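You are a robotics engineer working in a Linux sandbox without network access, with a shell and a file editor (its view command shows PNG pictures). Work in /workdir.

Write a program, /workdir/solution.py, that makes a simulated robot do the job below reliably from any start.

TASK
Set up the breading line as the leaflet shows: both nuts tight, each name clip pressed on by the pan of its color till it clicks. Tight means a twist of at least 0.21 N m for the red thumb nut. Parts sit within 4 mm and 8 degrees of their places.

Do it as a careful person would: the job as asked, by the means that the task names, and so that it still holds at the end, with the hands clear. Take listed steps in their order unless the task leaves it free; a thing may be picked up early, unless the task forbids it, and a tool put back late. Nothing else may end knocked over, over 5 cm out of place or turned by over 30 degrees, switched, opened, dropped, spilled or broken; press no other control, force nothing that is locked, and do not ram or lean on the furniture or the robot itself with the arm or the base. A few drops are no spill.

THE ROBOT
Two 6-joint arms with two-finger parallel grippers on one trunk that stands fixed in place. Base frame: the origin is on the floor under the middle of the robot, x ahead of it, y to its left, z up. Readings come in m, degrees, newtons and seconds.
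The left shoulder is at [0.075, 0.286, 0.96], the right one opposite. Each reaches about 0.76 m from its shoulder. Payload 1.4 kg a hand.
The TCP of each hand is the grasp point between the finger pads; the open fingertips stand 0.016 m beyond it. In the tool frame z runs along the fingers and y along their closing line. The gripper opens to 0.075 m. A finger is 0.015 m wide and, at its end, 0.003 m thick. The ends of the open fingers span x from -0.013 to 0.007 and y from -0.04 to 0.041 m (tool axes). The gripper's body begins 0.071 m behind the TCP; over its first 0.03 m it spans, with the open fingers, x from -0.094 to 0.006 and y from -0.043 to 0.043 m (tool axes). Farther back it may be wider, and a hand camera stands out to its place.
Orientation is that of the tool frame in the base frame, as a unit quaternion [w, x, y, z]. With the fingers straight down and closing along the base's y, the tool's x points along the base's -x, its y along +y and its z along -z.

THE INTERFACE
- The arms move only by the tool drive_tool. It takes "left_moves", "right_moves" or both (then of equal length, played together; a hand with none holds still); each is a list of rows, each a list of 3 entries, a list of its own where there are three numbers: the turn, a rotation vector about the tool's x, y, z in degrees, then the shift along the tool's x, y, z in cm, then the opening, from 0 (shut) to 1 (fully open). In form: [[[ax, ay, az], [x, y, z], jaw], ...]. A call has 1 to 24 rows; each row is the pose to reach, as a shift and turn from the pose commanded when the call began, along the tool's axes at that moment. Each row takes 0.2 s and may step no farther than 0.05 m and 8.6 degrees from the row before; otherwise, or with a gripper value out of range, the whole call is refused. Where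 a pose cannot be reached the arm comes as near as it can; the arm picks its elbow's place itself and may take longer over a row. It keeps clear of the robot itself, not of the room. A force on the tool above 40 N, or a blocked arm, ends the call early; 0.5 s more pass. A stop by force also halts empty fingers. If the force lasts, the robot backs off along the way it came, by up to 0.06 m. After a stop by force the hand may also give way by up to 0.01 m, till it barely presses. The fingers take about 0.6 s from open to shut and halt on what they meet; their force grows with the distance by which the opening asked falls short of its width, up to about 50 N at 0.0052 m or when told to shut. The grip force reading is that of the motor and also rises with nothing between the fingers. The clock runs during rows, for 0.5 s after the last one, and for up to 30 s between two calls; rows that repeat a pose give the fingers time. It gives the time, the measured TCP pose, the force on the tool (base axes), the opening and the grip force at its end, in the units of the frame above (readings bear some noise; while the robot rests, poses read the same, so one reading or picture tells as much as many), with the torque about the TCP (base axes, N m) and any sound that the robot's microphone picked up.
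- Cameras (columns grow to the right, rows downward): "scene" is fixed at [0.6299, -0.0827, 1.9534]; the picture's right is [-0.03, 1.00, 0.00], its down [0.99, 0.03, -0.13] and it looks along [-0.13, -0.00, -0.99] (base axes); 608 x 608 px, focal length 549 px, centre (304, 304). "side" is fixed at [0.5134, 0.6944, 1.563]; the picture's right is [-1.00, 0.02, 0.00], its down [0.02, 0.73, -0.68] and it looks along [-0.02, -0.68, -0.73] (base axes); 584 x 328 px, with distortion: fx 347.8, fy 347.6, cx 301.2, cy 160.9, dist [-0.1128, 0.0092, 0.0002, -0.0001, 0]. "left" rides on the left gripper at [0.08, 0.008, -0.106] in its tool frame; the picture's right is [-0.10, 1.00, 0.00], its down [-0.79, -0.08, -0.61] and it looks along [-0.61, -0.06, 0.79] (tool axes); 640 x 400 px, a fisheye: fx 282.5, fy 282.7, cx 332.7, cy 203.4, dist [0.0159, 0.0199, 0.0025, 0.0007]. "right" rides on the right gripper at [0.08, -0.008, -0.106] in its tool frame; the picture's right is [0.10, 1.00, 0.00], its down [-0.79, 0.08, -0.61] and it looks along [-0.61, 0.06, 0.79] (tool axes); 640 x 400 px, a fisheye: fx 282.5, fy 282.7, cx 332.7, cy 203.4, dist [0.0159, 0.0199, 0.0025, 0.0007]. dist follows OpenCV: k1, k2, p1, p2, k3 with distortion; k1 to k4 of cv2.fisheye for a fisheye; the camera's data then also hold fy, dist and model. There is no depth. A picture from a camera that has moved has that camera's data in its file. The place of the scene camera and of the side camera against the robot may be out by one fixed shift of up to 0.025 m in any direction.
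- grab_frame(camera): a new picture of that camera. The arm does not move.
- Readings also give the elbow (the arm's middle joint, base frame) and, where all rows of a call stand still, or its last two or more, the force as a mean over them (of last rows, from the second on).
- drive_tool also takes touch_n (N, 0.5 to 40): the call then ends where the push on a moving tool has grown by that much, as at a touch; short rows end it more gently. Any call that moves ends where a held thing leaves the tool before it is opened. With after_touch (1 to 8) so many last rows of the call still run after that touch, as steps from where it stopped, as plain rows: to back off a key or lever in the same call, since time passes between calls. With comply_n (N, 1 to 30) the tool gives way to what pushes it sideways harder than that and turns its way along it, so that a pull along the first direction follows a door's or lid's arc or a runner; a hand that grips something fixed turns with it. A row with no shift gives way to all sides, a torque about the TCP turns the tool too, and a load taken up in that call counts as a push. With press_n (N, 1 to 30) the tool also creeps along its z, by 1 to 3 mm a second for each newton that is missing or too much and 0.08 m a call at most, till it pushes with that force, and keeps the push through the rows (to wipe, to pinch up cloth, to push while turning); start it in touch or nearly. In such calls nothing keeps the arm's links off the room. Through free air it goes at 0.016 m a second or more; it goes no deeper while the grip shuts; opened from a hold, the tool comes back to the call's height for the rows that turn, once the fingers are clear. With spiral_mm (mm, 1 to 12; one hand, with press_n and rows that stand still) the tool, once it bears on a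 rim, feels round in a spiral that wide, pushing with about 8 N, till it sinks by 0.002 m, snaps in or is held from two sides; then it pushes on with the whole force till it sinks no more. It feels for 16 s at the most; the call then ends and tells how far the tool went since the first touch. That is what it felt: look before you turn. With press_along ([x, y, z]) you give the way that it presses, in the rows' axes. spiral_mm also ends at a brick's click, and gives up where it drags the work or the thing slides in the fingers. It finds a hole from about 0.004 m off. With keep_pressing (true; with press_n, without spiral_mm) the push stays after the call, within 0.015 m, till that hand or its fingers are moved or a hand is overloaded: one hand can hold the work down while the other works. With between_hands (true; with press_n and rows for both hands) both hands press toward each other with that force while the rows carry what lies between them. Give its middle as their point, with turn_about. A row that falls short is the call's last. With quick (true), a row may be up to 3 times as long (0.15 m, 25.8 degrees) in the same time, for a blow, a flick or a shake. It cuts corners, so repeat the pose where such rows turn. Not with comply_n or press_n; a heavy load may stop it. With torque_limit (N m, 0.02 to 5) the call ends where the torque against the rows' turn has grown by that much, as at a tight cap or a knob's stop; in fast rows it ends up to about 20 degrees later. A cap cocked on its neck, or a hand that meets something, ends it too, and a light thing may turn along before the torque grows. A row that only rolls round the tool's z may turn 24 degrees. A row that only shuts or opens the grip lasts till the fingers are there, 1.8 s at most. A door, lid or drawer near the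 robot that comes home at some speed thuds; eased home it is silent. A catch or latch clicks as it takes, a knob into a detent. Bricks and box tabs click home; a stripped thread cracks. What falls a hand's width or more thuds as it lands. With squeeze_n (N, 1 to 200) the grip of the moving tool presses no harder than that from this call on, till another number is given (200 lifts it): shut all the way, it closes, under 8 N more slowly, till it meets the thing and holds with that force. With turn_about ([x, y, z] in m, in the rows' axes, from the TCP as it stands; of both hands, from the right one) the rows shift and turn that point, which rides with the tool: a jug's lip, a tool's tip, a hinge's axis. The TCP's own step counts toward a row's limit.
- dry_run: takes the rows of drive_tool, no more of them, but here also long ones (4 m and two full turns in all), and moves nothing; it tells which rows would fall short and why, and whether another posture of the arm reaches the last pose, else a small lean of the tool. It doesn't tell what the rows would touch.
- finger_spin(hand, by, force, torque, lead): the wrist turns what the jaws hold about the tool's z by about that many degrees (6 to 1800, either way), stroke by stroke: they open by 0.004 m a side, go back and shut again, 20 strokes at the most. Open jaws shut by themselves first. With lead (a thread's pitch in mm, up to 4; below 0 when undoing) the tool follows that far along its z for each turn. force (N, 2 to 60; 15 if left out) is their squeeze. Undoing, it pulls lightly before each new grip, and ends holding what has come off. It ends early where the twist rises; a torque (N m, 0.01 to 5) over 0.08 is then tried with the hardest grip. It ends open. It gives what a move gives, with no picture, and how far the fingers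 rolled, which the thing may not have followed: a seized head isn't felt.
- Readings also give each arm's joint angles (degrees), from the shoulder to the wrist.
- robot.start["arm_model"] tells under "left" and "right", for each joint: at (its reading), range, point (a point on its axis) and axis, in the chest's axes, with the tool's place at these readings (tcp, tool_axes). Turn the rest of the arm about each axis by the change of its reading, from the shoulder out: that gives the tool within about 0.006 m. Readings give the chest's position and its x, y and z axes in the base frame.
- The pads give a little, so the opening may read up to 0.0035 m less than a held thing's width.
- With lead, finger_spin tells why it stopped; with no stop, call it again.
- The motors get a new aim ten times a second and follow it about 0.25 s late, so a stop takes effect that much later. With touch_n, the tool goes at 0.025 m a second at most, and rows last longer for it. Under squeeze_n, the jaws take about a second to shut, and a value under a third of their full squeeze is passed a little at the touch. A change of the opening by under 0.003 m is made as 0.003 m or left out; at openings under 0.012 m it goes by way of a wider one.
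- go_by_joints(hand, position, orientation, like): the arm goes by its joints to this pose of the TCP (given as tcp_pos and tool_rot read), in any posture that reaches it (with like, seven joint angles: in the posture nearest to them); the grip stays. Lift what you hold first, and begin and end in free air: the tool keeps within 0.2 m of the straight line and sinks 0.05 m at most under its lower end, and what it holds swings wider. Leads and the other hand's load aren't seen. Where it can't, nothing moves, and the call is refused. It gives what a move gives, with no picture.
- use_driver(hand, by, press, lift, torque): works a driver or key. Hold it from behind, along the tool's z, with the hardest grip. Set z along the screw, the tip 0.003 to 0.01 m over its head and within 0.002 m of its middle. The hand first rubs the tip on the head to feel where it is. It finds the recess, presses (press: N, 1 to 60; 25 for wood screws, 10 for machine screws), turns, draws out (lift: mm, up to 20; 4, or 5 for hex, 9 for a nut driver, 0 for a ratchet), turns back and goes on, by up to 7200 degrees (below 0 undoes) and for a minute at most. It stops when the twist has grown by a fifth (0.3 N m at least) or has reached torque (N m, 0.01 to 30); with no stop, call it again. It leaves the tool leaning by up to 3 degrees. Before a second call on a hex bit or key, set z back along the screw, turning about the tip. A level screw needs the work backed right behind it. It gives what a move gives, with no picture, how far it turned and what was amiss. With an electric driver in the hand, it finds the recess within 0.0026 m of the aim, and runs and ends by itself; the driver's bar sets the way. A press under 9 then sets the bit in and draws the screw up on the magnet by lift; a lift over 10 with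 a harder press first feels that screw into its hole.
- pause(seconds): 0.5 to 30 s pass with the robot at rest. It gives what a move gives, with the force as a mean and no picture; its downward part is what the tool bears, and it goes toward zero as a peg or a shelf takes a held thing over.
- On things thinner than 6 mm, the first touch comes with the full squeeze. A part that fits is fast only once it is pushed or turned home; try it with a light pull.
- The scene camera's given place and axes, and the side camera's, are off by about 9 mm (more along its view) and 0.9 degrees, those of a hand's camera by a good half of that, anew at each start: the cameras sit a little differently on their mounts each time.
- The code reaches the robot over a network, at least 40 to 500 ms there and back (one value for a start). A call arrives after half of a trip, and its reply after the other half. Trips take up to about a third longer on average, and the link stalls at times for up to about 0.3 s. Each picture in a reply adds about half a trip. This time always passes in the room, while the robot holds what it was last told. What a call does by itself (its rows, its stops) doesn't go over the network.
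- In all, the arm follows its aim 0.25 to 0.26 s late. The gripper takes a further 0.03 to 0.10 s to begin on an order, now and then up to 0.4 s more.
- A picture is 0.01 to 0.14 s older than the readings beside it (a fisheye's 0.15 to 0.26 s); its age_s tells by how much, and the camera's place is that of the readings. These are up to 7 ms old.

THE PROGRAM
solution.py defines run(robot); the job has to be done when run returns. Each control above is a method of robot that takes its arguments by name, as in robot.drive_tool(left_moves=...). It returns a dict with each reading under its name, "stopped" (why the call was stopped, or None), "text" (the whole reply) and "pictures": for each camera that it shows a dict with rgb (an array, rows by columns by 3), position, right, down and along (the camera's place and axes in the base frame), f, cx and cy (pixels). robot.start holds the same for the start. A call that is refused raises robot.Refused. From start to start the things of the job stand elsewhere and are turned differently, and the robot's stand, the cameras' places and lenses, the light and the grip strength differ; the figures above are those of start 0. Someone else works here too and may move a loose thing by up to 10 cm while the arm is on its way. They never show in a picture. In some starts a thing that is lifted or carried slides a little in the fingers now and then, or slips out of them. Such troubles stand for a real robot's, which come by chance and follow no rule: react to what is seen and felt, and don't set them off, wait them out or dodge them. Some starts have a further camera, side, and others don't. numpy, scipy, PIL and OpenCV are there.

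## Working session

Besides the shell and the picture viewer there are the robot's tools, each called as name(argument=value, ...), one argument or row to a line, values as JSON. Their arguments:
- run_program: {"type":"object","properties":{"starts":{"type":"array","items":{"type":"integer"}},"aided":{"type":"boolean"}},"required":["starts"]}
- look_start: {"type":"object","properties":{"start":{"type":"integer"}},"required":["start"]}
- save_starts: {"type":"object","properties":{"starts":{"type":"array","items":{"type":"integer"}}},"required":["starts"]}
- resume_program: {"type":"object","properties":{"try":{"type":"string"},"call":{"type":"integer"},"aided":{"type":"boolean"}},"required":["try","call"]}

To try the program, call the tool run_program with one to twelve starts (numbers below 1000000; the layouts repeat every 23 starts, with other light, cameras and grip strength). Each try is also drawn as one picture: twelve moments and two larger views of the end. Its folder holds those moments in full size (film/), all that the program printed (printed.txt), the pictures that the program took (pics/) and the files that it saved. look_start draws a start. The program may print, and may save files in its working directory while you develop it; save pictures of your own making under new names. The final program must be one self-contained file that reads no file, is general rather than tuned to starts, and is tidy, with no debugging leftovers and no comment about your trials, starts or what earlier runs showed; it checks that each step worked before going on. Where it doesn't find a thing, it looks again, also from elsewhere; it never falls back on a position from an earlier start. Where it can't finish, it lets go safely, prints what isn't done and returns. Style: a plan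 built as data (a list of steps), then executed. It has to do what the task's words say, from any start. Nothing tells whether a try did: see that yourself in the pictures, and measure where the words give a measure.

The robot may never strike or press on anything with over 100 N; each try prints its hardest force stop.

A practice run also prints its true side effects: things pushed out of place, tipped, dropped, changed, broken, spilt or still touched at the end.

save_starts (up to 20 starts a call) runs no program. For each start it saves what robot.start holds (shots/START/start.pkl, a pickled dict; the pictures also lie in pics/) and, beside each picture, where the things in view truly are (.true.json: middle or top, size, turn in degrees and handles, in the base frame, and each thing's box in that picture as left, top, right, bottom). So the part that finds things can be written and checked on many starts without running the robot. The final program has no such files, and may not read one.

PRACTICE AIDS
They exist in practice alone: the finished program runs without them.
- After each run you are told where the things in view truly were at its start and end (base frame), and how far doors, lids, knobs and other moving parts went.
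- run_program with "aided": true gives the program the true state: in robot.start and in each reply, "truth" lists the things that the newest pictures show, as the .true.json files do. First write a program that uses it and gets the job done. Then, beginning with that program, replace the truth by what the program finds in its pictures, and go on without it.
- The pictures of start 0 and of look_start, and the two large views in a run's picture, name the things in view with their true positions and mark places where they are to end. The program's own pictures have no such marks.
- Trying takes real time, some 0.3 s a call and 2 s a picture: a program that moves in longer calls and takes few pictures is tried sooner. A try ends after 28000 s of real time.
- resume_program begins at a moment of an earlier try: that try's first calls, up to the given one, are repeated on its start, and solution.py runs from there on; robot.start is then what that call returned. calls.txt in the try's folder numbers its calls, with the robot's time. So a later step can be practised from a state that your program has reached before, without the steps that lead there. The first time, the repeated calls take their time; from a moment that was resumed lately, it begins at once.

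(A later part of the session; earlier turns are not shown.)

```bash
cd /workdir && wc -l src/*.py && cat src/a_geo.py src/b_shapes.py src/c_kin.py
```

```text
    90 src/a_geo.py
    98 src/b_shapes.py
    54 src/c_kin.py
   213 src/d_view.py
    49 src/e_gripper.py
   243 src/f_arm.py
   134 src/g_parts.py
   121 src/h_find.py
   168 src/i_world.py
    59 src/j_terrain.py
   255 src/k_choose.py
   305 src/l_handle.py
   223 src/m_plan.py
  2012 total
"""Sets up the breading line as its leaflet shows, with two soft arms and their cameras."""
import collections
import copy
import functools
import itertools

import cv2
import numpy as np
from numpy.linalg import inv as inverse
from scipy.linalg import block_diag
from scipy.ndimage import gaussian_filter
from scipy.spatial.transform import Rotation

MM = 0.001
DEG = np.pi / 180
TABLE = 0.74
EX, EY, EZ = np.eye(3)


# ---------------------------------------------------------------- geometry

def turn(vector):
    """The rotation matrix of a rotation vector in radians."""
    return cv2.Rodrigues(np.asarray(vector, float))[0]


def turn_vector(matrix):
    return Rotation.from_matrix(matrix).as_rotvec()


def rot_x(degrees):
    return turn(EX * degrees * DEG)


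def rot_y(degrees):
    return turn(EY * degrees * DEG)


def rot_z(degrees):
    return turn(EZ * degrees * DEG)


def pose(position=(0, 0, 0), rotation=np.eye(3)):
    matrix = np.eye(4)
    matrix[:3, :3], matrix[:3, 3] = rotation, position
    return matrix


def flat_pose(x, y, yaw, z=TABLE):
    return pose((x, y, z), rot_z(yaw))


def apply(matrix, points):
    return np.asarray(points, float) @ matrix[:3, :3].T + matrix[:3, 3]


def nudge(matrix, step):
    """The pose shifted by step[:3] and turned about its own origin by step[3:], in outer axes."""
    return pose(matrix[:3, 3] + step[:3], turn(step[3:]) @ matrix[:3, :3])


def raised(matrix, height):
    return pose(matrix[:3, 3] + EZ * height, matrix[:3, :3])


def gap(target, start):
    """The step that nudges start onto target."""
    return np.r_[target[:3, 3] - start[:3, 3], turn_vector(target[:3, :3] @ start[:3, :3].T)]


def yaw_of(matrix):
    return np.arctan2(matrix[1, 0], matrix[0, 0]) / DEG


def tilt_of(matrix):
    return np.arccos(np.clip(matrix[2, 2], -1, 1)) / DEG


def wrap(degrees, period=360):
    return (degrees + period / 2) % period - period / 2


def length(vector):
    return np.linalg.norm(vector, axis=-1)


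def unit(vector):
    return vector / (length(vector)[..., None] + 1e-12)


# ---------------------------------------------------------------- shapes of the parts

def ring(x, y, z, radius, count=32):
    angle = np.linspace(0, 2 * np.pi, count + 1)
    return np.c_[x + radius * np.cos(angle), y + radius * np.sin(angle), np.full(count + 1, z)]


def rounded(half_x, half_y, z, radius):
    """The four straight sides of a rectangle with rounded corners."""
    sides = [[(s * half_x, radius - half_y, z), (s * half_x, half_y - radius, z)] for s in (-1, 1)]
    return sides + [[(radius - half_x, s * half_y, z), (half_x - radius, s * half_y, z)] for s in (-1, 1)]


class Shape:
    """A rigid thing, given in mm: boxes (x0, x1, y0, y1, z0, z1) whose edges show, upright posts
    (x, y, radius, z0, z1), further lines, and blocks that only hide what lies behind them."""

    def __init__(self, boxes=(), posts=(), lines=(), blocks=(), spacing=2.0):
        self.posts = np.reshape(posts, (-1, 5)) * MM
        solids = np.reshape(list(boxes) + list(blocks), (-1, 3, 2)) * MM
        self.low, self.high = solids[:, :, 0], solids[:, :, 1]
        self.spacing = spacing * MM
        edges = [self._box_edges(box) for box in solids[:len(boxes)]]
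        rims = [ring(x, y, z, radius) for x, y, radius, *ends in posts for z in ends]
        for line in list(lines) + rims:
            line = np.array(line) * MM
            edges += [self._samples(a, b) for a, b in zip(line, line[1:])]
        self.points = np.vstack([points for points, _ in edges])
        self.steps = np.vstack([steps for _, steps in edges])
        self.bounds = np.array([self.points.min(0), self.points.max(0)])

    def _samples(self, start, end):
        count = max(1, round(float(length(end - start)) / self.spacing))
        step = (end - start) / count
        return start + np.outer(np.arange(count) + 0.5, step), np.tile(step, (count, 1))

    def _box_edges(self, box):
        """Samples of a box's edges, without those that lie flush with or inside other boxes."""
        points, steps = [], []
        for axis, side_a, side_b in itertools.product(range(3), (0, 1), (0, 1)):
            a, b = (axis + 1) % 3, (axis + 2) % 3
            ends = np.zeros((2, 3))
            ends[:, axis], ends[:, a], ends[:, b] = box[axis], box[a, side_a], box[b, side_b]
            along, step = self._samples(*ends)
            filled = sum(self.distance(along + 1e-4 * (i * np.eye(3)[a] + j * np.eye(3)[b])) < 0
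                         for i in (-1, 1) for j in (-1, 1))
            points.append(along[filled == 1])
            steps.append(step[filled == 1])
        return np.vstack(points), np.vstack(steps)

    def distance(self, points):
        """The distance of points from the solid, below zero inside it."""
        points = points[:, None]
        beyond = np.maximum(self.low - points, points - self.high)
        x, y, radius, bottom, top = self.posts.T
        radial = np.hypot(points[..., 0] - x, points[..., 1] - y) - radius
        axial = np.maximum(bottom - points[..., 2], points[..., 2] - top)
        parts = [length(np.maximum(b, 0)) + np.minimum(b.max(-1), 0)
                 for b in (beyond, np.stack([radial, axial], -1))]
        return np.hstack(parts).min(1)

    def edges(self, eye):
        """Edge samples and their steps, with the outlines of the posts as seen from eye."""
        points, steps = [self.points], [self.steps]
        for x, y, radius, bottom, top in self.posts:
            toward = eye[:2] - (x, y)
            spread = np.arccos(min(1.0, radius / length(toward)))
            for angle in np.arctan2(toward[1], toward[0]) + np.array([-spread, spread]):
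                foot = np.array([x + radius * np.cos(angle), y + radius * np.sin(angle), bottom])
                along, step = self._samples(foot, foot + EZ * (top - bottom))
                points.append(along)
                steps.append(step)
        return np.vstack(points), np.vstack(steps)

    def hides(self, eye, points, margin=-0.2 * MM):
        """Whether the solid, grown by margin, lies between eye and each of the points."""
        rays = points - eye
        rays[np.abs(rays) < 1e-9] = 1e-9
        hidden = np.zeros(len(points), bool)
        near = np.flatnonzero(crosses(eye, rays, self.bounds[:1] - 0.01, self.bounds[1:] + 0.01)[:, 0])
        rays = rays[near]
        hit = crosses(eye, rays, self.low - margin, self.high + margin).any(1)
        for x, y, radius, bottom, top in self.posts:
            spans = np.clip((np.array([[bottom - margin], [top + margin]]) - eye[2]) / rays[:, 2], 0, 1)
            first, last = spans.min(0), spans.max(0)
            offset = eye[:2] - (x, y)
            closest = np.clip(-(rays[:, :2] @ offset) / (rays[:, :2] ** 2).sum(1), first, last)
            hit |= (last > first) & (length(offset + closest[:, None] * rays[:, :2]) < radius + margin)
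        hidden[near] = hit
        return hidden


def crosses(eye, rays, low, high):
    """For each ray from eye and each box, whether the ray enters the box before its own end."""
    a, b = (low - eye) / rays[:, None], (high - eye) / rays[:, None]
    return np.maximum(np.minimum(a, b).max(-1), 0) < np.minimum(np.maximum(a, b).min(-1), 1)


# ---------------------------------------------------------------- kinematics of one arm

SIDE = {"left": 1.0, "right": -1.0}
FOOT = np.array([0.06, 0.3, 0.96])
UPPER_ARM, FOREARM, WRIST = 0.264, np.array([-0.06, 0, 0.245]), 0.074
HAND = np.array([0.044, 0, 0.1663])
JOINT_RANGE = np.array([[-148, 173], [-88, 118], [2, 175], [-88, 88], [2, 178], [-118, 118]], float)
FINGERS_DOWN = np.diag([-1.0, 1.0, -1.0])


def joint_frames(hand, joints):
    """The tool's pose at these joint angles, with a point on each joint's axis and that axis."""
    side = SIDE[hand]
    links = [(FOOT * (1, side, 1), -side * EZ), (0.02 * EX, EY), (UPPER_ARM * EZ, EY),
             (FOREARM, EY), (WRIST * EZ, -side * EX), (0 * EZ, -side * EZ)]
    point, rotation, points, axes = np.zeros(3), np.eye(3), [], []
    for (offset, axis), angle in zip(links, np.asarray(joints) - (0, 0, 0, 0, 90, 0)):
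        point = point + rotation @ offset
        points.append(point)
        axes.append(rotation @ axis)
        rotation = rotation @ turn(axis * angle * DEG)
    return pose(point + rotation @ HAND, rotation), np.array(points), np.array(axes)


def forward(hand, joints):
    return joint_frames(hand, joints)[0]


def tool_jacobian(hand, joints):
    """The tool's shift and turn for one degree of each joint."""
    tool, points, axes = joint_frames(hand, joints)
    return np.hstack([np.cross(axes, tool[:3, 3] - points), axes]).T * DEG


def backward(hand, tool):
    """The joint angles for tool poses (one or many), and how much of the arm's length is to spare."""
    side, rotation = SIDE[hand], tool[..., :3, :3]
    x, y, z = np.moveaxis(tool[..., :3, 3] - rotation @ HAND - FOOT * (1, side, 1), -1, 0)
    swing = np.arctan2(y, x)
    cos, sin = np.cos(swing)[..., None], np.sin(swing)[..., None]
    ahead = cos * rotation[..., 0, :] + sin * rotation[..., 1, :]
    across = cos * rotation[..., 1, :] - sin * rotation[..., 0, :]
    pitch = np.arctan2(ahead[..., 2], rotation[..., 2, 2]) % (2 * np.pi)
    out, up = np.hypot(x, y) - 0.02 - WRIST * np.sin(pitch), z - WRIST * np.cos(pitch)
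    span, forearm = np.hypot(out, up), length(FOREARM)
    bend = np.arccos(np.clip((span ** 2 - UPPER_ARM ** 2 - forearm ** 2) / (2 * UPPER_ARM * forearm), -1, 1))
    shoulder = np.arctan2(out, up) - np.arctan2(forearm * np.sin(bend), UPPER_ARM + forearm * np.cos(bend))
    elbow = bend + np.arctan2(-FOREARM[0], FOREARM[2])
    joints = [-side * swing, shoulder, elbow, pitch - shoulder - elbow,
              np.pi / 2 + side * np.arcsin(np.clip(across[..., 2], -1, 1)),
              -side * np.arctan2(across[..., 0], across[..., 1])]
    return np.stack(joints, -1) / DEG, UPPER_ARM + forearm - span
```

```bash
cd /workdir && cat src/d_view.py src/e_gripper.py src/f_arm.py
```

```text
# ---------------------------------------------------------------- pictures and fitting shapes to them

EDGE_CONTRAST = 3.0


class View:
    """One picture with its camera's lens and stated pose."""

    def __init__(self, picture):
        self.rgb = np.ascontiguousarray(picture["rgb"])
        u, _, vt = np.linalg.svd(np.array([picture["right"], picture["down"], picture["along"]]).T)
        self.stated = pose(picture["position"], u @ vt)
        self.focal = np.array([picture["f"], picture.get("fy", picture["f"])])
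        self.centre = np.array([picture["cx"], picture["cy"]])
        self.dist = picture.get("dist")
        self.fisheye = picture.get("model") == "fisheye"
        self.smooth = cv2.GaussianBlur(self.rgb.astype(np.float32), (0, 0), 0.6)
        self.usable = np.zeros(self.rgb.shape[:2], np.uint8)
        self.usable[3:-3, 3:-3] = 1
        if self.fisheye:
            lit = (cv2.blur(self.smooth.max(-1), (5, 5)) > 14).astype(np.uint8)
            self.usable &= cv2.erode(lit, np.ones((7, 7), np.uint8))

    def project(self, points):
        """The pixels of points given in the camera's axes."""
        plane, depth = points[..., :2], points[..., 2:]
        if self.fisheye:
            radius = length(plane)[..., None] + 1e-12
            angle = np.arctan2(radius, depth)
            plane = plane / radius * angle * np.polyval([*self.dist[3::-1], 1], np.minimum(angle, 1.6) ** 2)
        else:
            plane = plane / np.maximum(depth, 1e-3)
            if self.dist is not None:
                square = np.minimum((plane ** 2).sum(-1, keepdims=True), 2.0)
                plane = plane * (1 + square * (self.dist[0] + square * self.dist[1]))
        return self.centre + self.focal * plane

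    def shows(self, pixels):
        height, width = self.usable.shape
        column, row = np.clip(pixels + 0.5, 0, (width - 1, height - 1)).astype(int).T
        return self.usable[row, column].T > 0

    def sample(self, pixels):
        pixels = pixels.astype(np.float32)
        return cv2.remap(self.smooth, pixels[..., 0], pixels[..., 1], cv2.INTER_CUBIC,
                         borderMode=cv2.BORDER_REPLICATE)

    def from_above(self, camera, grid):
        """The picture's colours at a grid of points, and where it shows them."""
        points = apply(inverse(camera), grid)
        pixels = self.project(points)
        return self.sample(pixels), self.shows(pixels) & (points[..., 2] > 0)

    def edge_profiles(self, pixels, normals, reach):
        """Offsets along each normal, and the strength (0 to 1) of an edge across it at each offset."""
        offsets = np.arange(-reach - 1, reach + 1.1, 0.5)
        line = pixels[:, None] + offsets[None, :, None] * normals[:, None]
        along = (normals[:, ::-1] * (1, -1))[:, None]
        colour = sum(self.sample(line + k * along) for k in (-2, -1, 0, 1, 2)) / 5
        slope = length(colour[:, 4:] - colour[:, :-4]) + length(colour[:, 3:-1] - colour[:, 1:-3])
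        contrast = slope / np.sqrt(colour[:, 2:-2].mean(-1).clip(0) + 20)
        return offsets[2:-2], contrast ** 2 / (contrast ** 2 + EDGE_CONTRAST ** 2)


class Body:
    """A shape at a pose, with the doubt about that pose. It may ride on another body or on the camera.
    Rounded edges make a thing look a little smaller or larger than it is; its stretch takes that up."""

    def __init__(self, name, shape, at, spread, carrier=None):
        self.name, self.shape, self.pose, self.carrier = name, shape, at, carrier
        self.stretch, self.cov = np.zeros(3), np.zeros((9, 9))
        self.doubt(spread)
        self.seen = self.matched = 0.0

    def doubt(self, deviations):
        """Sets the doubt about the pose, from standard deviations or a covariance."""
        self.cov[:6], self.cov[:, :6] = 0, 0
        self.cov[:6, :6] = np.diag(deviations ** 2) if deviations.ndim == 1 else deviations

    def move_to(self, at):
        """Sets the pose; the doubt about it turns along."""
        turned = at[:3, :3] @ self.pose[:3, :3].T
        turned = block_diag(turned, turned, np.eye(3))
        self.pose, self.cov = at, turned @ self.cov @ turned.T

    @property
    def agreement(self):
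        return self.matched / max(self.seen, 1e-6)


def spread(shift, height, tilt, yaw):
    """Standard deviations of a pose, from mm and degrees."""
    return np.array([shift * MM, shift * MM, height * MM, tilt * DEG, tilt * DEG, yaw * DEG])


class Fit:
    """Moves a camera and bodies, within their covariances, till the bodies' edges lie on the picture's.
    Screens are further bodies that only hide what lies behind them."""

    def __init__(self, view, camera, camera_cov, bodies, screens=()):
        self.view, self.bodies, self.screens = view, bodies, screens
        self.starts = [camera] + [body.pose for body in bodies]
        names = ["camera"] + [body.name for body in bodies]
        self.carriers = np.array([names.index(body.carrier) if body.carrier in names else -1 for body in bodies])
        self.prior = block_diag(camera_cov, np.zeros((3, 3)), *[body.cov for body in bodies])
        self.prior += 1e-14 * np.eye(len(self.prior))
        self.stiffness = inverse(self.prior)
        self.state = np.zeros(len(self.prior))
        self.cov = self.prior
        self.camera = camera

    def poses(self, state):
        poses = [nudge(start, step[:6]) for start, step in zip(self.starts, state.reshape(-1, 9))]
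        return poses[0], [at if k < 0 else poses[k] @ inverse(self.starts[k]) @ at
                          for k, at in zip(self.carriers, poses[1:])]

    def choose_samples(self):
        """Keeps the edge samples that nothing hides."""
        camera, poses = self.poses(self.state)
        eye, into_camera = camera[:3, 3], inverse(camera)
        edges = [body.shape.edges(apply(inverse(at), eye)) for body, at in zip(self.bodies, poses)]
        owner = np.concatenate([np.full(len(points), k) for k, (points, _) in enumerate(edges)])
        world = np.vstack([apply(at, points) for at, (points, _) in zip(poses, edges)])
        keep = np.flatnonzero(self.view.shows(self.view.project(apply(into_camera, world))))
        for body, at in [*zip(self.bodies, poses), *((body, body.pose) for body in self.screens)]:
            keep = keep[~body.shape.hides(apply(inverse(at), eye), apply(inverse(at), world[keep]))]
        self.owner = owner[keep]
        self.points = np.vstack([points for points, _ in edges])[keep]
        self.steps = np.vstack([steps for _, steps in edges])[keep]

    def linearise(self, state):
        """The samples' pixels, normals and weights, and how the state moves them along the normals."""
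        camera, poses = self.poses(state)
        at = np.array(poses)[self.owner]
        stretches = state.reshape(-1, 9)[1:, 6:] + [body.stretch for body in self.bodies]
        arm = np.einsum("nij,nj->ni", at[:, :3, :3], self.points * (1 + stretches[self.owner]))
        sight = arm + at[:, :3, 3] - camera[:3, 3]
        pixels = self.view.project(sight @ camera[:3, :3])
        slopes = np.stack([self.view.project((sight + 1e-5 * axis) @ camera[:3, :3]) - pixels
                           for axis in np.eye(3)], -1) / 1e-5
        along = np.einsum("nij,njk,nk->ni", slopes, at[:, :3, :3], self.steps)
        normals = unit(along[:, ::-1] * (1, -1))
        push = np.einsum("ni,nij->nj", normals, slopes)
        swell = np.einsum("ni,nij->nj", push, at[:, :3, :3]) * self.points
        jacobian = np.zeros((len(pixels), len(poses) + 1, 9))
        jacobian[np.arange(len(pixels)), self.owner + 1] = np.c_[push, np.cross(arm, push), swell]
        jacobian[:, 0, :6] = -np.c_[push, np.cross(sight, push)]
        for k in set(self.carriers) - {-1}:
            riding = self.carriers[self.owner] == k
            lever = sight[riding] + camera[:3, 3] - [camera, *poses][k][:3, 3]
            jacobian[riding, k, :6] += np.c_[push[riding], np.cross(lever, push[riding])]
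        return pixels, normals, np.minimum(length(along) / 5, 1.0), jacobian.reshape(len(pixels), -1)

    def search(self, draws=3000, best=5):
        """The most promising of many states drawn from the prior."""
        pixels, normals, weight, jacobian = self.linearise(self.state)
        random = np.random.default_rng(0)
        pick = random.random(len(weight)) < weight * 500 / weight.sum()
        pixels, normals, jacobian = pixels[pick], normals[pick], jacobian[pick]
        white = random.standard_normal((draws, len(self.state))) * random.uniform(0.3, 1.3, (draws, 1))
        states = white @ np.linalg.cholesky(self.prior).T
        shifts = states @ jacobian.T
        reach = int(np.clip(np.percentile(np.abs(shifts), 99), 6, 70))
        _, strength = self.view.edge_profiles(pixels, normals, reach)
        width = 1 + 2 * max(2, reach // 4)
        strength = cv2.blur(cv2.dilate(strength, np.ones((1, width), np.uint8)), (width, 1))
        index = np.clip((shifts + reach) * 2 + 0.5, 0, 4 * reach).astype(int)
        return states[np.argsort(-strength[np.arange(len(pixels)), index].sum(1))[:best]]

    def settle(self, state, widths):
        """Pulls the samples onto nearby edges, from ever nearer by. Gives the state and its score."""
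        for width in widths:
            pixels, normals, weight, jacobian = self.linearise(state)
            offsets, strength = self.view.edge_profiles(pixels, normals, int(2 * width + 2))
            before, middle, after = strength[:, :-2], strength[:, 1:-1], strength[:, 2:]
            peaks = middle * ((middle > before) & (middle >= after))
            places = offsets[1:-1] + 0.25 * ((after - before) / (2 * middle - before - after + 1e-6)).clip(-1, 1)
            for _ in range(3):
                pull = peaks * np.exp(-0.5 * (places / width) ** 2)
                total = pull.sum(1)
                miss = (pull * places).sum(1) / (total + 1e-9)
                trust = weight * total / (total + 0.3) / max(width, 0.8) ** 2
                normal = (jacobian.T * trust) @ jacobian + self.stiffness
                step = np.linalg.solve(normal, jacobian.T @ (trust * miss) - self.stiffness @ state)
                state = state + step
                places = places - (jacobian @ step)[:, None]
        self.cov, self.weight = inverse(normal), weight
        self.match = (peaks * np.exp(-0.5 * places ** 2)).max(1)
        return state, weight @ self.match - 0.25 * state @ self.stiffness @ state

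    def solve(self, search=False):
        """Does the fit and writes the results to self.camera and the bodies."""
        self.choose_samples()
        if len(self.owner) >= 10:
            tries = [self.settle(self.state, (4, 2.5, 1.5))]
            if search:
                tries += [self.settle(state, (6, 4, 2.5, 1.5)) for state in self.search()]
            self.state = max(tries, key=lambda outcome: outcome[1])[0]
            self.choose_samples()
        for body in self.bodies:
            body.seen = body.matched = 0.0
        self.score = 0.0
        if len(self.owner) >= 10:
            self.state, self.score = self.settle(self.state, (2, 1.4, 1.0, 0.8))
            self.camera, poses = self.poses(self.state)
            for k, (body, at) in enumerate(zip(self.bodies, poses)):
                own, block = self.owner == k, slice(9 * k + 9, 9 * k + 18)
                body.pose, body.cov = at, self.cov[block, block].copy()
                body.stretch = body.stretch + self.state[block][6:]
                body.seen, body.matched = self.weight[own].sum(), self.weight[own] @ self.match[own]
        return self


# ---------------------------------------------------------------- the gripper's own shape (tool axes)

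FULL_OPENING = 0.075
FINGERTIP = 0.016
FINGER_FRONT = 6.8
# Cuts through a finger in mm: z, x of its back edge, y of its inner and its outer face from the pad.
FINGER_CUTS = np.array([[16, -5.6, -0.3, 2.8], [-10, -30, 1.1, 7.2], [-30, -46.2, 2.1, 15.6],
                        [-50, -85, 3.1, 24], [-66, -94, 3.1, 25]])
PALM = [(-94, 7), (-44, 44), (-101, -60)]
WRIST_BOX = [(-76, -12), (-32, 32), (-200, -101)]
CAMERA = [(68, 92), (-20, 20), (-118, -94)], [(0, 80), (-12, 12), (-125, -100)]


def finger_point(x, y, z, side, opening):
    return x, side * (y + opening / 2 / MM), z


def finger_edges(opening):
    """The edges of both fingers that the hand's own camera sees."""
    outer = [(6.4, y, z) for z, _, _, y in FINGER_CUTS[:4]]
    inner = [(7, 3.1, -50), (6, -0.3, 16)] + [(x, y, z) for z, x, y, _ in FINGER_CUTS[:3]]
    end = [(6.7, 0.4, 16), (6.7, 2.2, 16)]
    return Shape(lines=[[finger_point(*point, side, opening) for point in line]
                        for side in (-1, 1) for line in (outer, inner, end)], spacing=1.5)


def gripper_pieces(opening):
    """The corners of convex pieces that make up the fingers and the palm."""
    pieces = [[finger_point(x, y, z, side, opening)
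               for z, back, *faces in pair for x in (FINGER_FRONT, back) for y in faces]
              for side in (-1, 1) for pair in zip(FINGER_CUTS, FINGER_CUTS[1:])]
    return np.array(pieces + [list(itertools.product(*box)) for box in (PALM, WRIST_BOX)]) * MM


def fill(corners, count):
    """A grid of points through a piece with eight corners."""
    share = np.linspace([1, 0], [0, 1], count)
    return np.einsum("ai,bj,ck,ijkx->abcx", share, share, share, corners.reshape(2, 2, 2, 3)).reshape(-1, 3)


def mask_gripper(view, mount, opening):
    """Marks what the hand's own gripper covers in its camera's picture."""
    covered = np.zeros_like(view.usable)
    for corners in gripper_pieces(opening):
        pixels = view.project(apply(inverse(mount), fill(corners, 4)))
        cv2.fillConvexPoly(covered, cv2.convexHull(pixels.round().astype(np.int32)), 1)
    view.usable &= 1 - cv2.dilate(covered, np.ones((7, 7), np.uint8))


# ---------------------------------------------------------------- one arm

# By how many degrees friction holds each joint back; the shoulder's grows with the arm's weight on it.
FRICTION, LOADED_FRICTION = np.array([0.55, 0.95, 0.8, 0.65, 0.75, 0.7]), 1.18
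SHOULDER = np.eye(6)[1]
STIFFNESS = np.array([80, 80, 80, 10, 10, 10]) * DEG
LAG_ROWS = np.array([0, 0, 0, 0.65, 0.65, 0.65])
DROOP, MOST_BIAS = np.array([0, -0.3, -0.15, 0, 0, 0]), np.array([1, 2, 2, 3, 2.5, 2])
BLOCKING_FORCE = 12
# What is unknown of an arm: six joint offsets, its foot's shift, and how shoulder and elbow sag.
ARM_DOUBT = np.array([2, 1.5, 1.5, 2, 2, 3.5, 0.015, 0.015, 0.003, 0.7, 0.7])
JOINT_PLAY = np.array([0.15, 0.15, 0.15, 0.3, 0.3, 0.4])
USABLE = JOINT_RANGE + [[3, -3], [3, -3], [17, -3], [2, -2], [3, -3], [2, -2]]
SCATTER = np.array([0.12, 0.25, 0.25, 0.25, 0.15, 0.15])
LOOSE, SNUG = spread(7, 7, 4, 4), spread(1, 2, 1.5, 1.2)
# The most that a row may shift the tool, turn it, and turn a joint.
BRISK, STEADY, GENTLE = (0.03, 5.5, 5.5), (0.01, 3.5, 3.5), (0.004, 2, 2)
PARKED = np.array([-75, 0, 85, 80, 90, 0.0])


class Trouble(Exception):
    """A step did not go as meant."""


def sag(joints, errors):
    upper = np.sin(joints[..., 1:2] * DEG)
    fore = np.sin((joints[..., 1:2] + joints[..., 2:3] - 14) * DEG)
    return errors[9] * (upper + fore) / 2 * SHOULDER + errors[10] * fore * np.eye(6)[2]


class Arm:
    """Knows where its tool truly is, and moves it in spite of soft, sticking joints."""

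    def __init__(self, robot, hand):
        self.robot, self.hand = robot, hand
        self.heard = ""
        self.read(robot.start)
        self.stated_mount = inverse(forward(hand, self.joints)) @ View(robot.start["pictures"][hand]).stated
        self.mount = self.stated_mount
        self.errors, self.error_cov = np.zeros(len(ARM_DOUBT)), np.diag(ARM_DOUBT ** 2)
        self.residual = np.zeros(6)
        self.bias, self.band = DROOP, FRICTION
        self.command, self.jaw = self.joints, FULL_OPENING
        self.load, self.empty_bias = None, DROOP

    def read(self, reply):
        w, x, y, z = reply[self.hand + "_tool_rot"]
        tool = pose(reply[self.hand + "_tcp_pos"], Rotation.from_quat([x, y, z, w]).as_matrix())
        self.joints = self.sharpened(np.delete(reply[self.hand + "_joint angles"], 2), tool)
        self.opening = reply[self.hand + "_opening"]
        self.reply = reply
        self.heard += str(reply.get("heard", ""))

    def sharpened(self, joints, tool):
        """Rounded joint readings, made finer by the tool's pose that was read with them."""
        weights = 1 / spread(0.06, 0.06, 0.05, 0.05)
        slopes = tool_jacobian(self.hand, joints) * weights[:, None]
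        miss = weights * gap(tool, forward(self.hand, joints))
        return joints + np.linalg.solve(slopes.T @ slopes + np.eye(6) / 0.05 ** 2, slopes.T @ miss)

    # Between readings and true poses.

    def modelled(self, joints, errors):
        tool = forward(self.hand, joints + errors[:6] + sag(joints, errors))
        return pose(tool[:3, 3] + errors[6:9], tool[:3, :3])

    def tool_at(self, joints):
        return nudge(self.modelled(joints, self.errors), self.residual)

    @property
    def tool(self):
        return self.tool_at(self.joints)

    def joints_for(self, tools):
        """The readings that put the tool truly at these poses, and the arm's length to spare."""
        tools = np.array(tools)
        tools[..., :3, 3] -= self.residual[:3] + self.errors[6:9]
        tools[..., :3, :3] = turn(-self.residual[3:]) @ tools[..., :3, :3]
        joints, spare = backward(self.hand, tools)
        joints = joints - self.errors[:6]
        return joints - sag(joints - sag(joints, self.errors), self.errors), spare

    def picture(self):
        """A new picture of the hand's camera, with the joint readings that go with it."""
        view = View(self.robot.grab_frame(camera=self.hand)["pictures"][self.hand])
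        self.joints = self.sharpened(self.joints, view.stated @ inverse(self.stated_mount))
        return view

    def camera_belief(self):
        """The camera's likely pose, its covariance, and how the arm's errors move it."""
        camera = self.modelled(self.joints, self.errors) @ self.mount
        slopes = np.array([gap(self.modelled(self.joints, self.errors + 1e-4 * step) @ self.mount, camera)
                           for step in np.eye(len(self.errors))]).T / 1e-4
        play = slopes[:, :6] * JOINT_PLAY
        cov = slopes @ self.error_cov @ slopes.T + play @ play.T + np.diag(spread(0.7, 0.7, 0.1, 0.1) ** 2)
        return camera, cov, slopes

    def learn_camera(self, found, found_cov):
        """Takes in where a picture showed the camera to be."""
        camera, cov, slopes = self.camera_belief()
        gain = self.error_cov @ slopes.T @ inverse(cov)
        self.errors = self.errors + gain @ gap(found, camera)
        self.error_cov = self.error_cov - gain @ (cov - found_cov) @ gain.T + np.diag((ARM_DOUBT / 60) ** 2)
        self.residual = gap(found @ inverse(self.mount), self.modelled(self.joints, self.errors))

    def find_mount(self):
        """Finds the camera's true place on the hand from the fingers' outline. Gives how well it fits."""
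        view, along = self.picture(), self.stated_mount[:3, 2]
        cov = np.diag(spread(3.5, 3.5, 0.4, 0.4) ** 2)
        cov[:3, :3] += np.outer(along, along) * (9 * MM) ** 2
        fingers = Body("fingers", finger_edges(self.opening), np.eye(4), np.zeros(6))
        fit = Fit(view, self.stated_mount, cov, [fingers]).solve(search=True)
        return fit.camera, fingers.agreement

    # Moving.

    def send(self, commands, hold=0, **options):
        """Plays joint commands as rows, in as many calls as it takes."""
        rows, before = [], self.command
        for command in np.clip(commands, *(JOINT_RANGE + (0.7, -0.7)).T):
            step = gap(forward(self.hand, command), forward(self.hand, before))
            count = int(max(length(step[:3]) / 0.04, length(step[3:]) / DEG / 7)) + 1
            rows += list(np.linspace(before, command, count + 1)[1:])
            before = command
        rows += [before] * hold
        for first in range(0, len(rows), 24):
            batch, origin = rows[first:first + 24], inverse(forward(self.hand, self.command))
            steps = [origin @ forward(self.hand, row) for row in batch]
            moves = [[(turn_vector(step[:3, :3]) / DEG).tolist(), (step[:3, 3] * 100).tolist(),
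                      float(np.clip(self.jaw / FULL_OPENING, 0, 1))] for step in steps]
            self.read(self.robot.drive_tool(**{self.hand + "_moves": moves}, **options))
            self.command = batch[-1]
            if reason := self.reply["stopped"] or ("out of reach" in self.reply["text"] and "out of reach"):
                self.resync()
                raise Trouble(f"the {self.hand} arm was stopped: {reason}")

    def resync(self):
        """Sets the arm's command to where the arm is."""
        tool, self.command = forward(self.hand, self.joints), self.joints
        x, y, z, w = Rotation.from_matrix(tool[:3, :3]).as_quat().tolist()
        self.read(self.robot.go_by_joints(hand=self.hand, position=tool[:3, 3].tolist(), orientation=[w, x, y, z]))

    def paced(self, path, pace):
        """Readings for each row along a path from here, eased in and out."""
        path = np.vstack([self.joints, np.clip(path, *USABLE.T)])
        path = np.vstack([np.linspace(a, b, int(np.abs(b - a).max() / 10) + 2)[:-1] for a, b in zip(path, path[1:])]
                         + [path[-1]])
        steps = np.array([tool_jacobian(self.hand, a) @ (b - a) for a, b in zip(path, path[1:])])
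        sizes = np.c_[length(steps[:, :3]), length(steps[:, 3:]) / DEG, np.abs(np.diff(path, axis=0)).max(1)]
        along = np.r_[0, np.cumsum((sizes / pace).max(1) + 1e-9)]
        rows = np.arange(int(along[-1]) + 3)
        done = np.cumsum(np.minimum(np.minimum(rows, rows[::-1]) + 1, 3))
        return np.array([np.interp(done / done[-1] * along[-1], along, column) for column in path.T]).T

    def commands_for(self, rows):
        """Commands for rows of readings, each joint leading by as much as friction and lag hold it back."""
        rest, heading, rests, headings = self.joints, np.zeros(6), [], []
        for joints in rows:
            moving = np.abs(joints - rest) > 0.05
            heading, rest = np.where(moving, np.sign(joints - rest), heading), np.where(moving, joints, rest)
            rests.append(rest)
            headings.append(heading)
        rests = np.vstack([self.joints, rests, rest])
        headings = np.vstack([headings, heading, heading])
        speeds = np.gradient(rests, axis=0)
        bands = self.band + LOADED_FRICTION * SHOULDER * np.sin(rests.clip(0) * DEG)
        return rests + self.bias + headings * bands + speeds * LAG_ROWS, rests, heading

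    def follow(self, path, pace=GENTLE):
        """Moves along a path, and learns from where the joints come to rest."""
        commands, (start, *_, rest), heading = self.commands_for(self.paced(path, pace))
        self.send([*commands, commands[-1], rest + self.bias])
        stuck = np.abs(self.joints - start) < np.minimum(0.08, 0.4 * np.abs(rest - start))
        short = np.abs(heading) * (rest - self.joints) + 0.2 * FRICTION * heading * stuck
        self.bias = np.clip(self.bias + 0.45 * short, -MOST_BIAS, MOST_BIAS)
        self.band = np.clip(self.band + 0.25 * heading * short, 0.3 * FRICTION, 1.7 * FRICTION)

    def bear(self, path, force=(0, 0, 0), pace=GENTLE, **options):
        """Moves in touch with something, and leaves the joints bearing on it with a force."""
        commands, rests, _ = self.commands_for(self.paced(path, pace))
        self.send(commands + [self.effort(force, joints) for joints in rests], hold=1, **options)

    def effort(self, force, joints):
        """How far the commands must lead for the tool to bear with a force."""
        return force @ tool_jacobian(self.hand, joints)[:3] / DEG / STIFFNESS

    def lean(self, joints, force, rows):
        """Lets a force build up against what holds the tool at these readings."""
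        self.send(np.linspace(self.command, joints + self.bias + self.effort(force, joints), rows + 1)[1:], hold=1)

    def relax(self, rows=3):
        self.lean(self.joints, 0 * EZ, rows)

    def straight(self, start, end):
        """The readings along a straight line between two true poses."""
        way = gap(end, start)
        count = int(max(length(way[:3]) / 0.01, length(way[3:]) / DEG / 5)) + 1
        return np.clip(self.joints_for([nudge(start, way * k / count) for k in range(count + 1)])[0], *USABLE.T)

    def swing(self, joints):
        self.follow([joints], BRISK)

    def line(self, tool, pace=GENTLE):
        self.follow(self.straight(self.tool, tool)[1:], pace)

    def slope(self):
        """The tool's shift for each metre that the shoulder alone raises it."""
        way = tool_jacobian(self.hand, self.joints)[:3, 1]
        return way / way[2]

    def dip(self, depth, push=0):
        """Lowers the tool by the shoulder alone. With the other joints stuck, it keeps exactly to its slope."""
        self.bear([self.joints - SHOULDER * depth / tool_jacobian(self.hand, self.joints)[2, 1]], -push * EZ)

    def scale(self, tolerance):
        """The matrix that measures a miss in tolerances; one along the shoulder's slope counts as height alone."""
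        shear = np.eye(6)
        shear[:2, 2] = -self.slope()[:2]
        return shear / tolerance[:, None]

    def settle(self, tool, tolerance=SNUG, tries=8):
        """Moves to a true pose and corrects, with the joints best fit for it, till it is within tolerance."""
        if length(gap(tool, self.tool) / LOOSE) > 1:
            self.line(tool)
        scale = self.scale(tolerance)
        for _ in range(tries):
            miss = scale @ gap(tool, self.tool)
            if length(miss) < 1:
                break
            slopes, choices = scale @ tool_jacobian(self.hand, self.joints), []
            for used in list(itertools.product((0, 1), repeat=6))[1:]:
                step = np.linalg.solve((slopes * used).T @ (slopes * used) + 0.01 * np.eye(6), (slopes * used).T @ miss)
                choices.append((length(miss - slopes @ step) ** 2 + 0.5 * np.sum((slopes * used * SCATTER) ** 2), step))
            step = min(choices, key=lambda choice: choice[0])[1]
            self.follow([self.joints + step])
            if self.reply[self.hand + "_ft_force"][2] > BLOCKING_FORCE:
                raise Trouble(f"something is in the way of the {self.hand} hand")

    def grip(self, opening, **options):
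        self.jaw = opening
        self.send([self.command], hold=1, **options)
```

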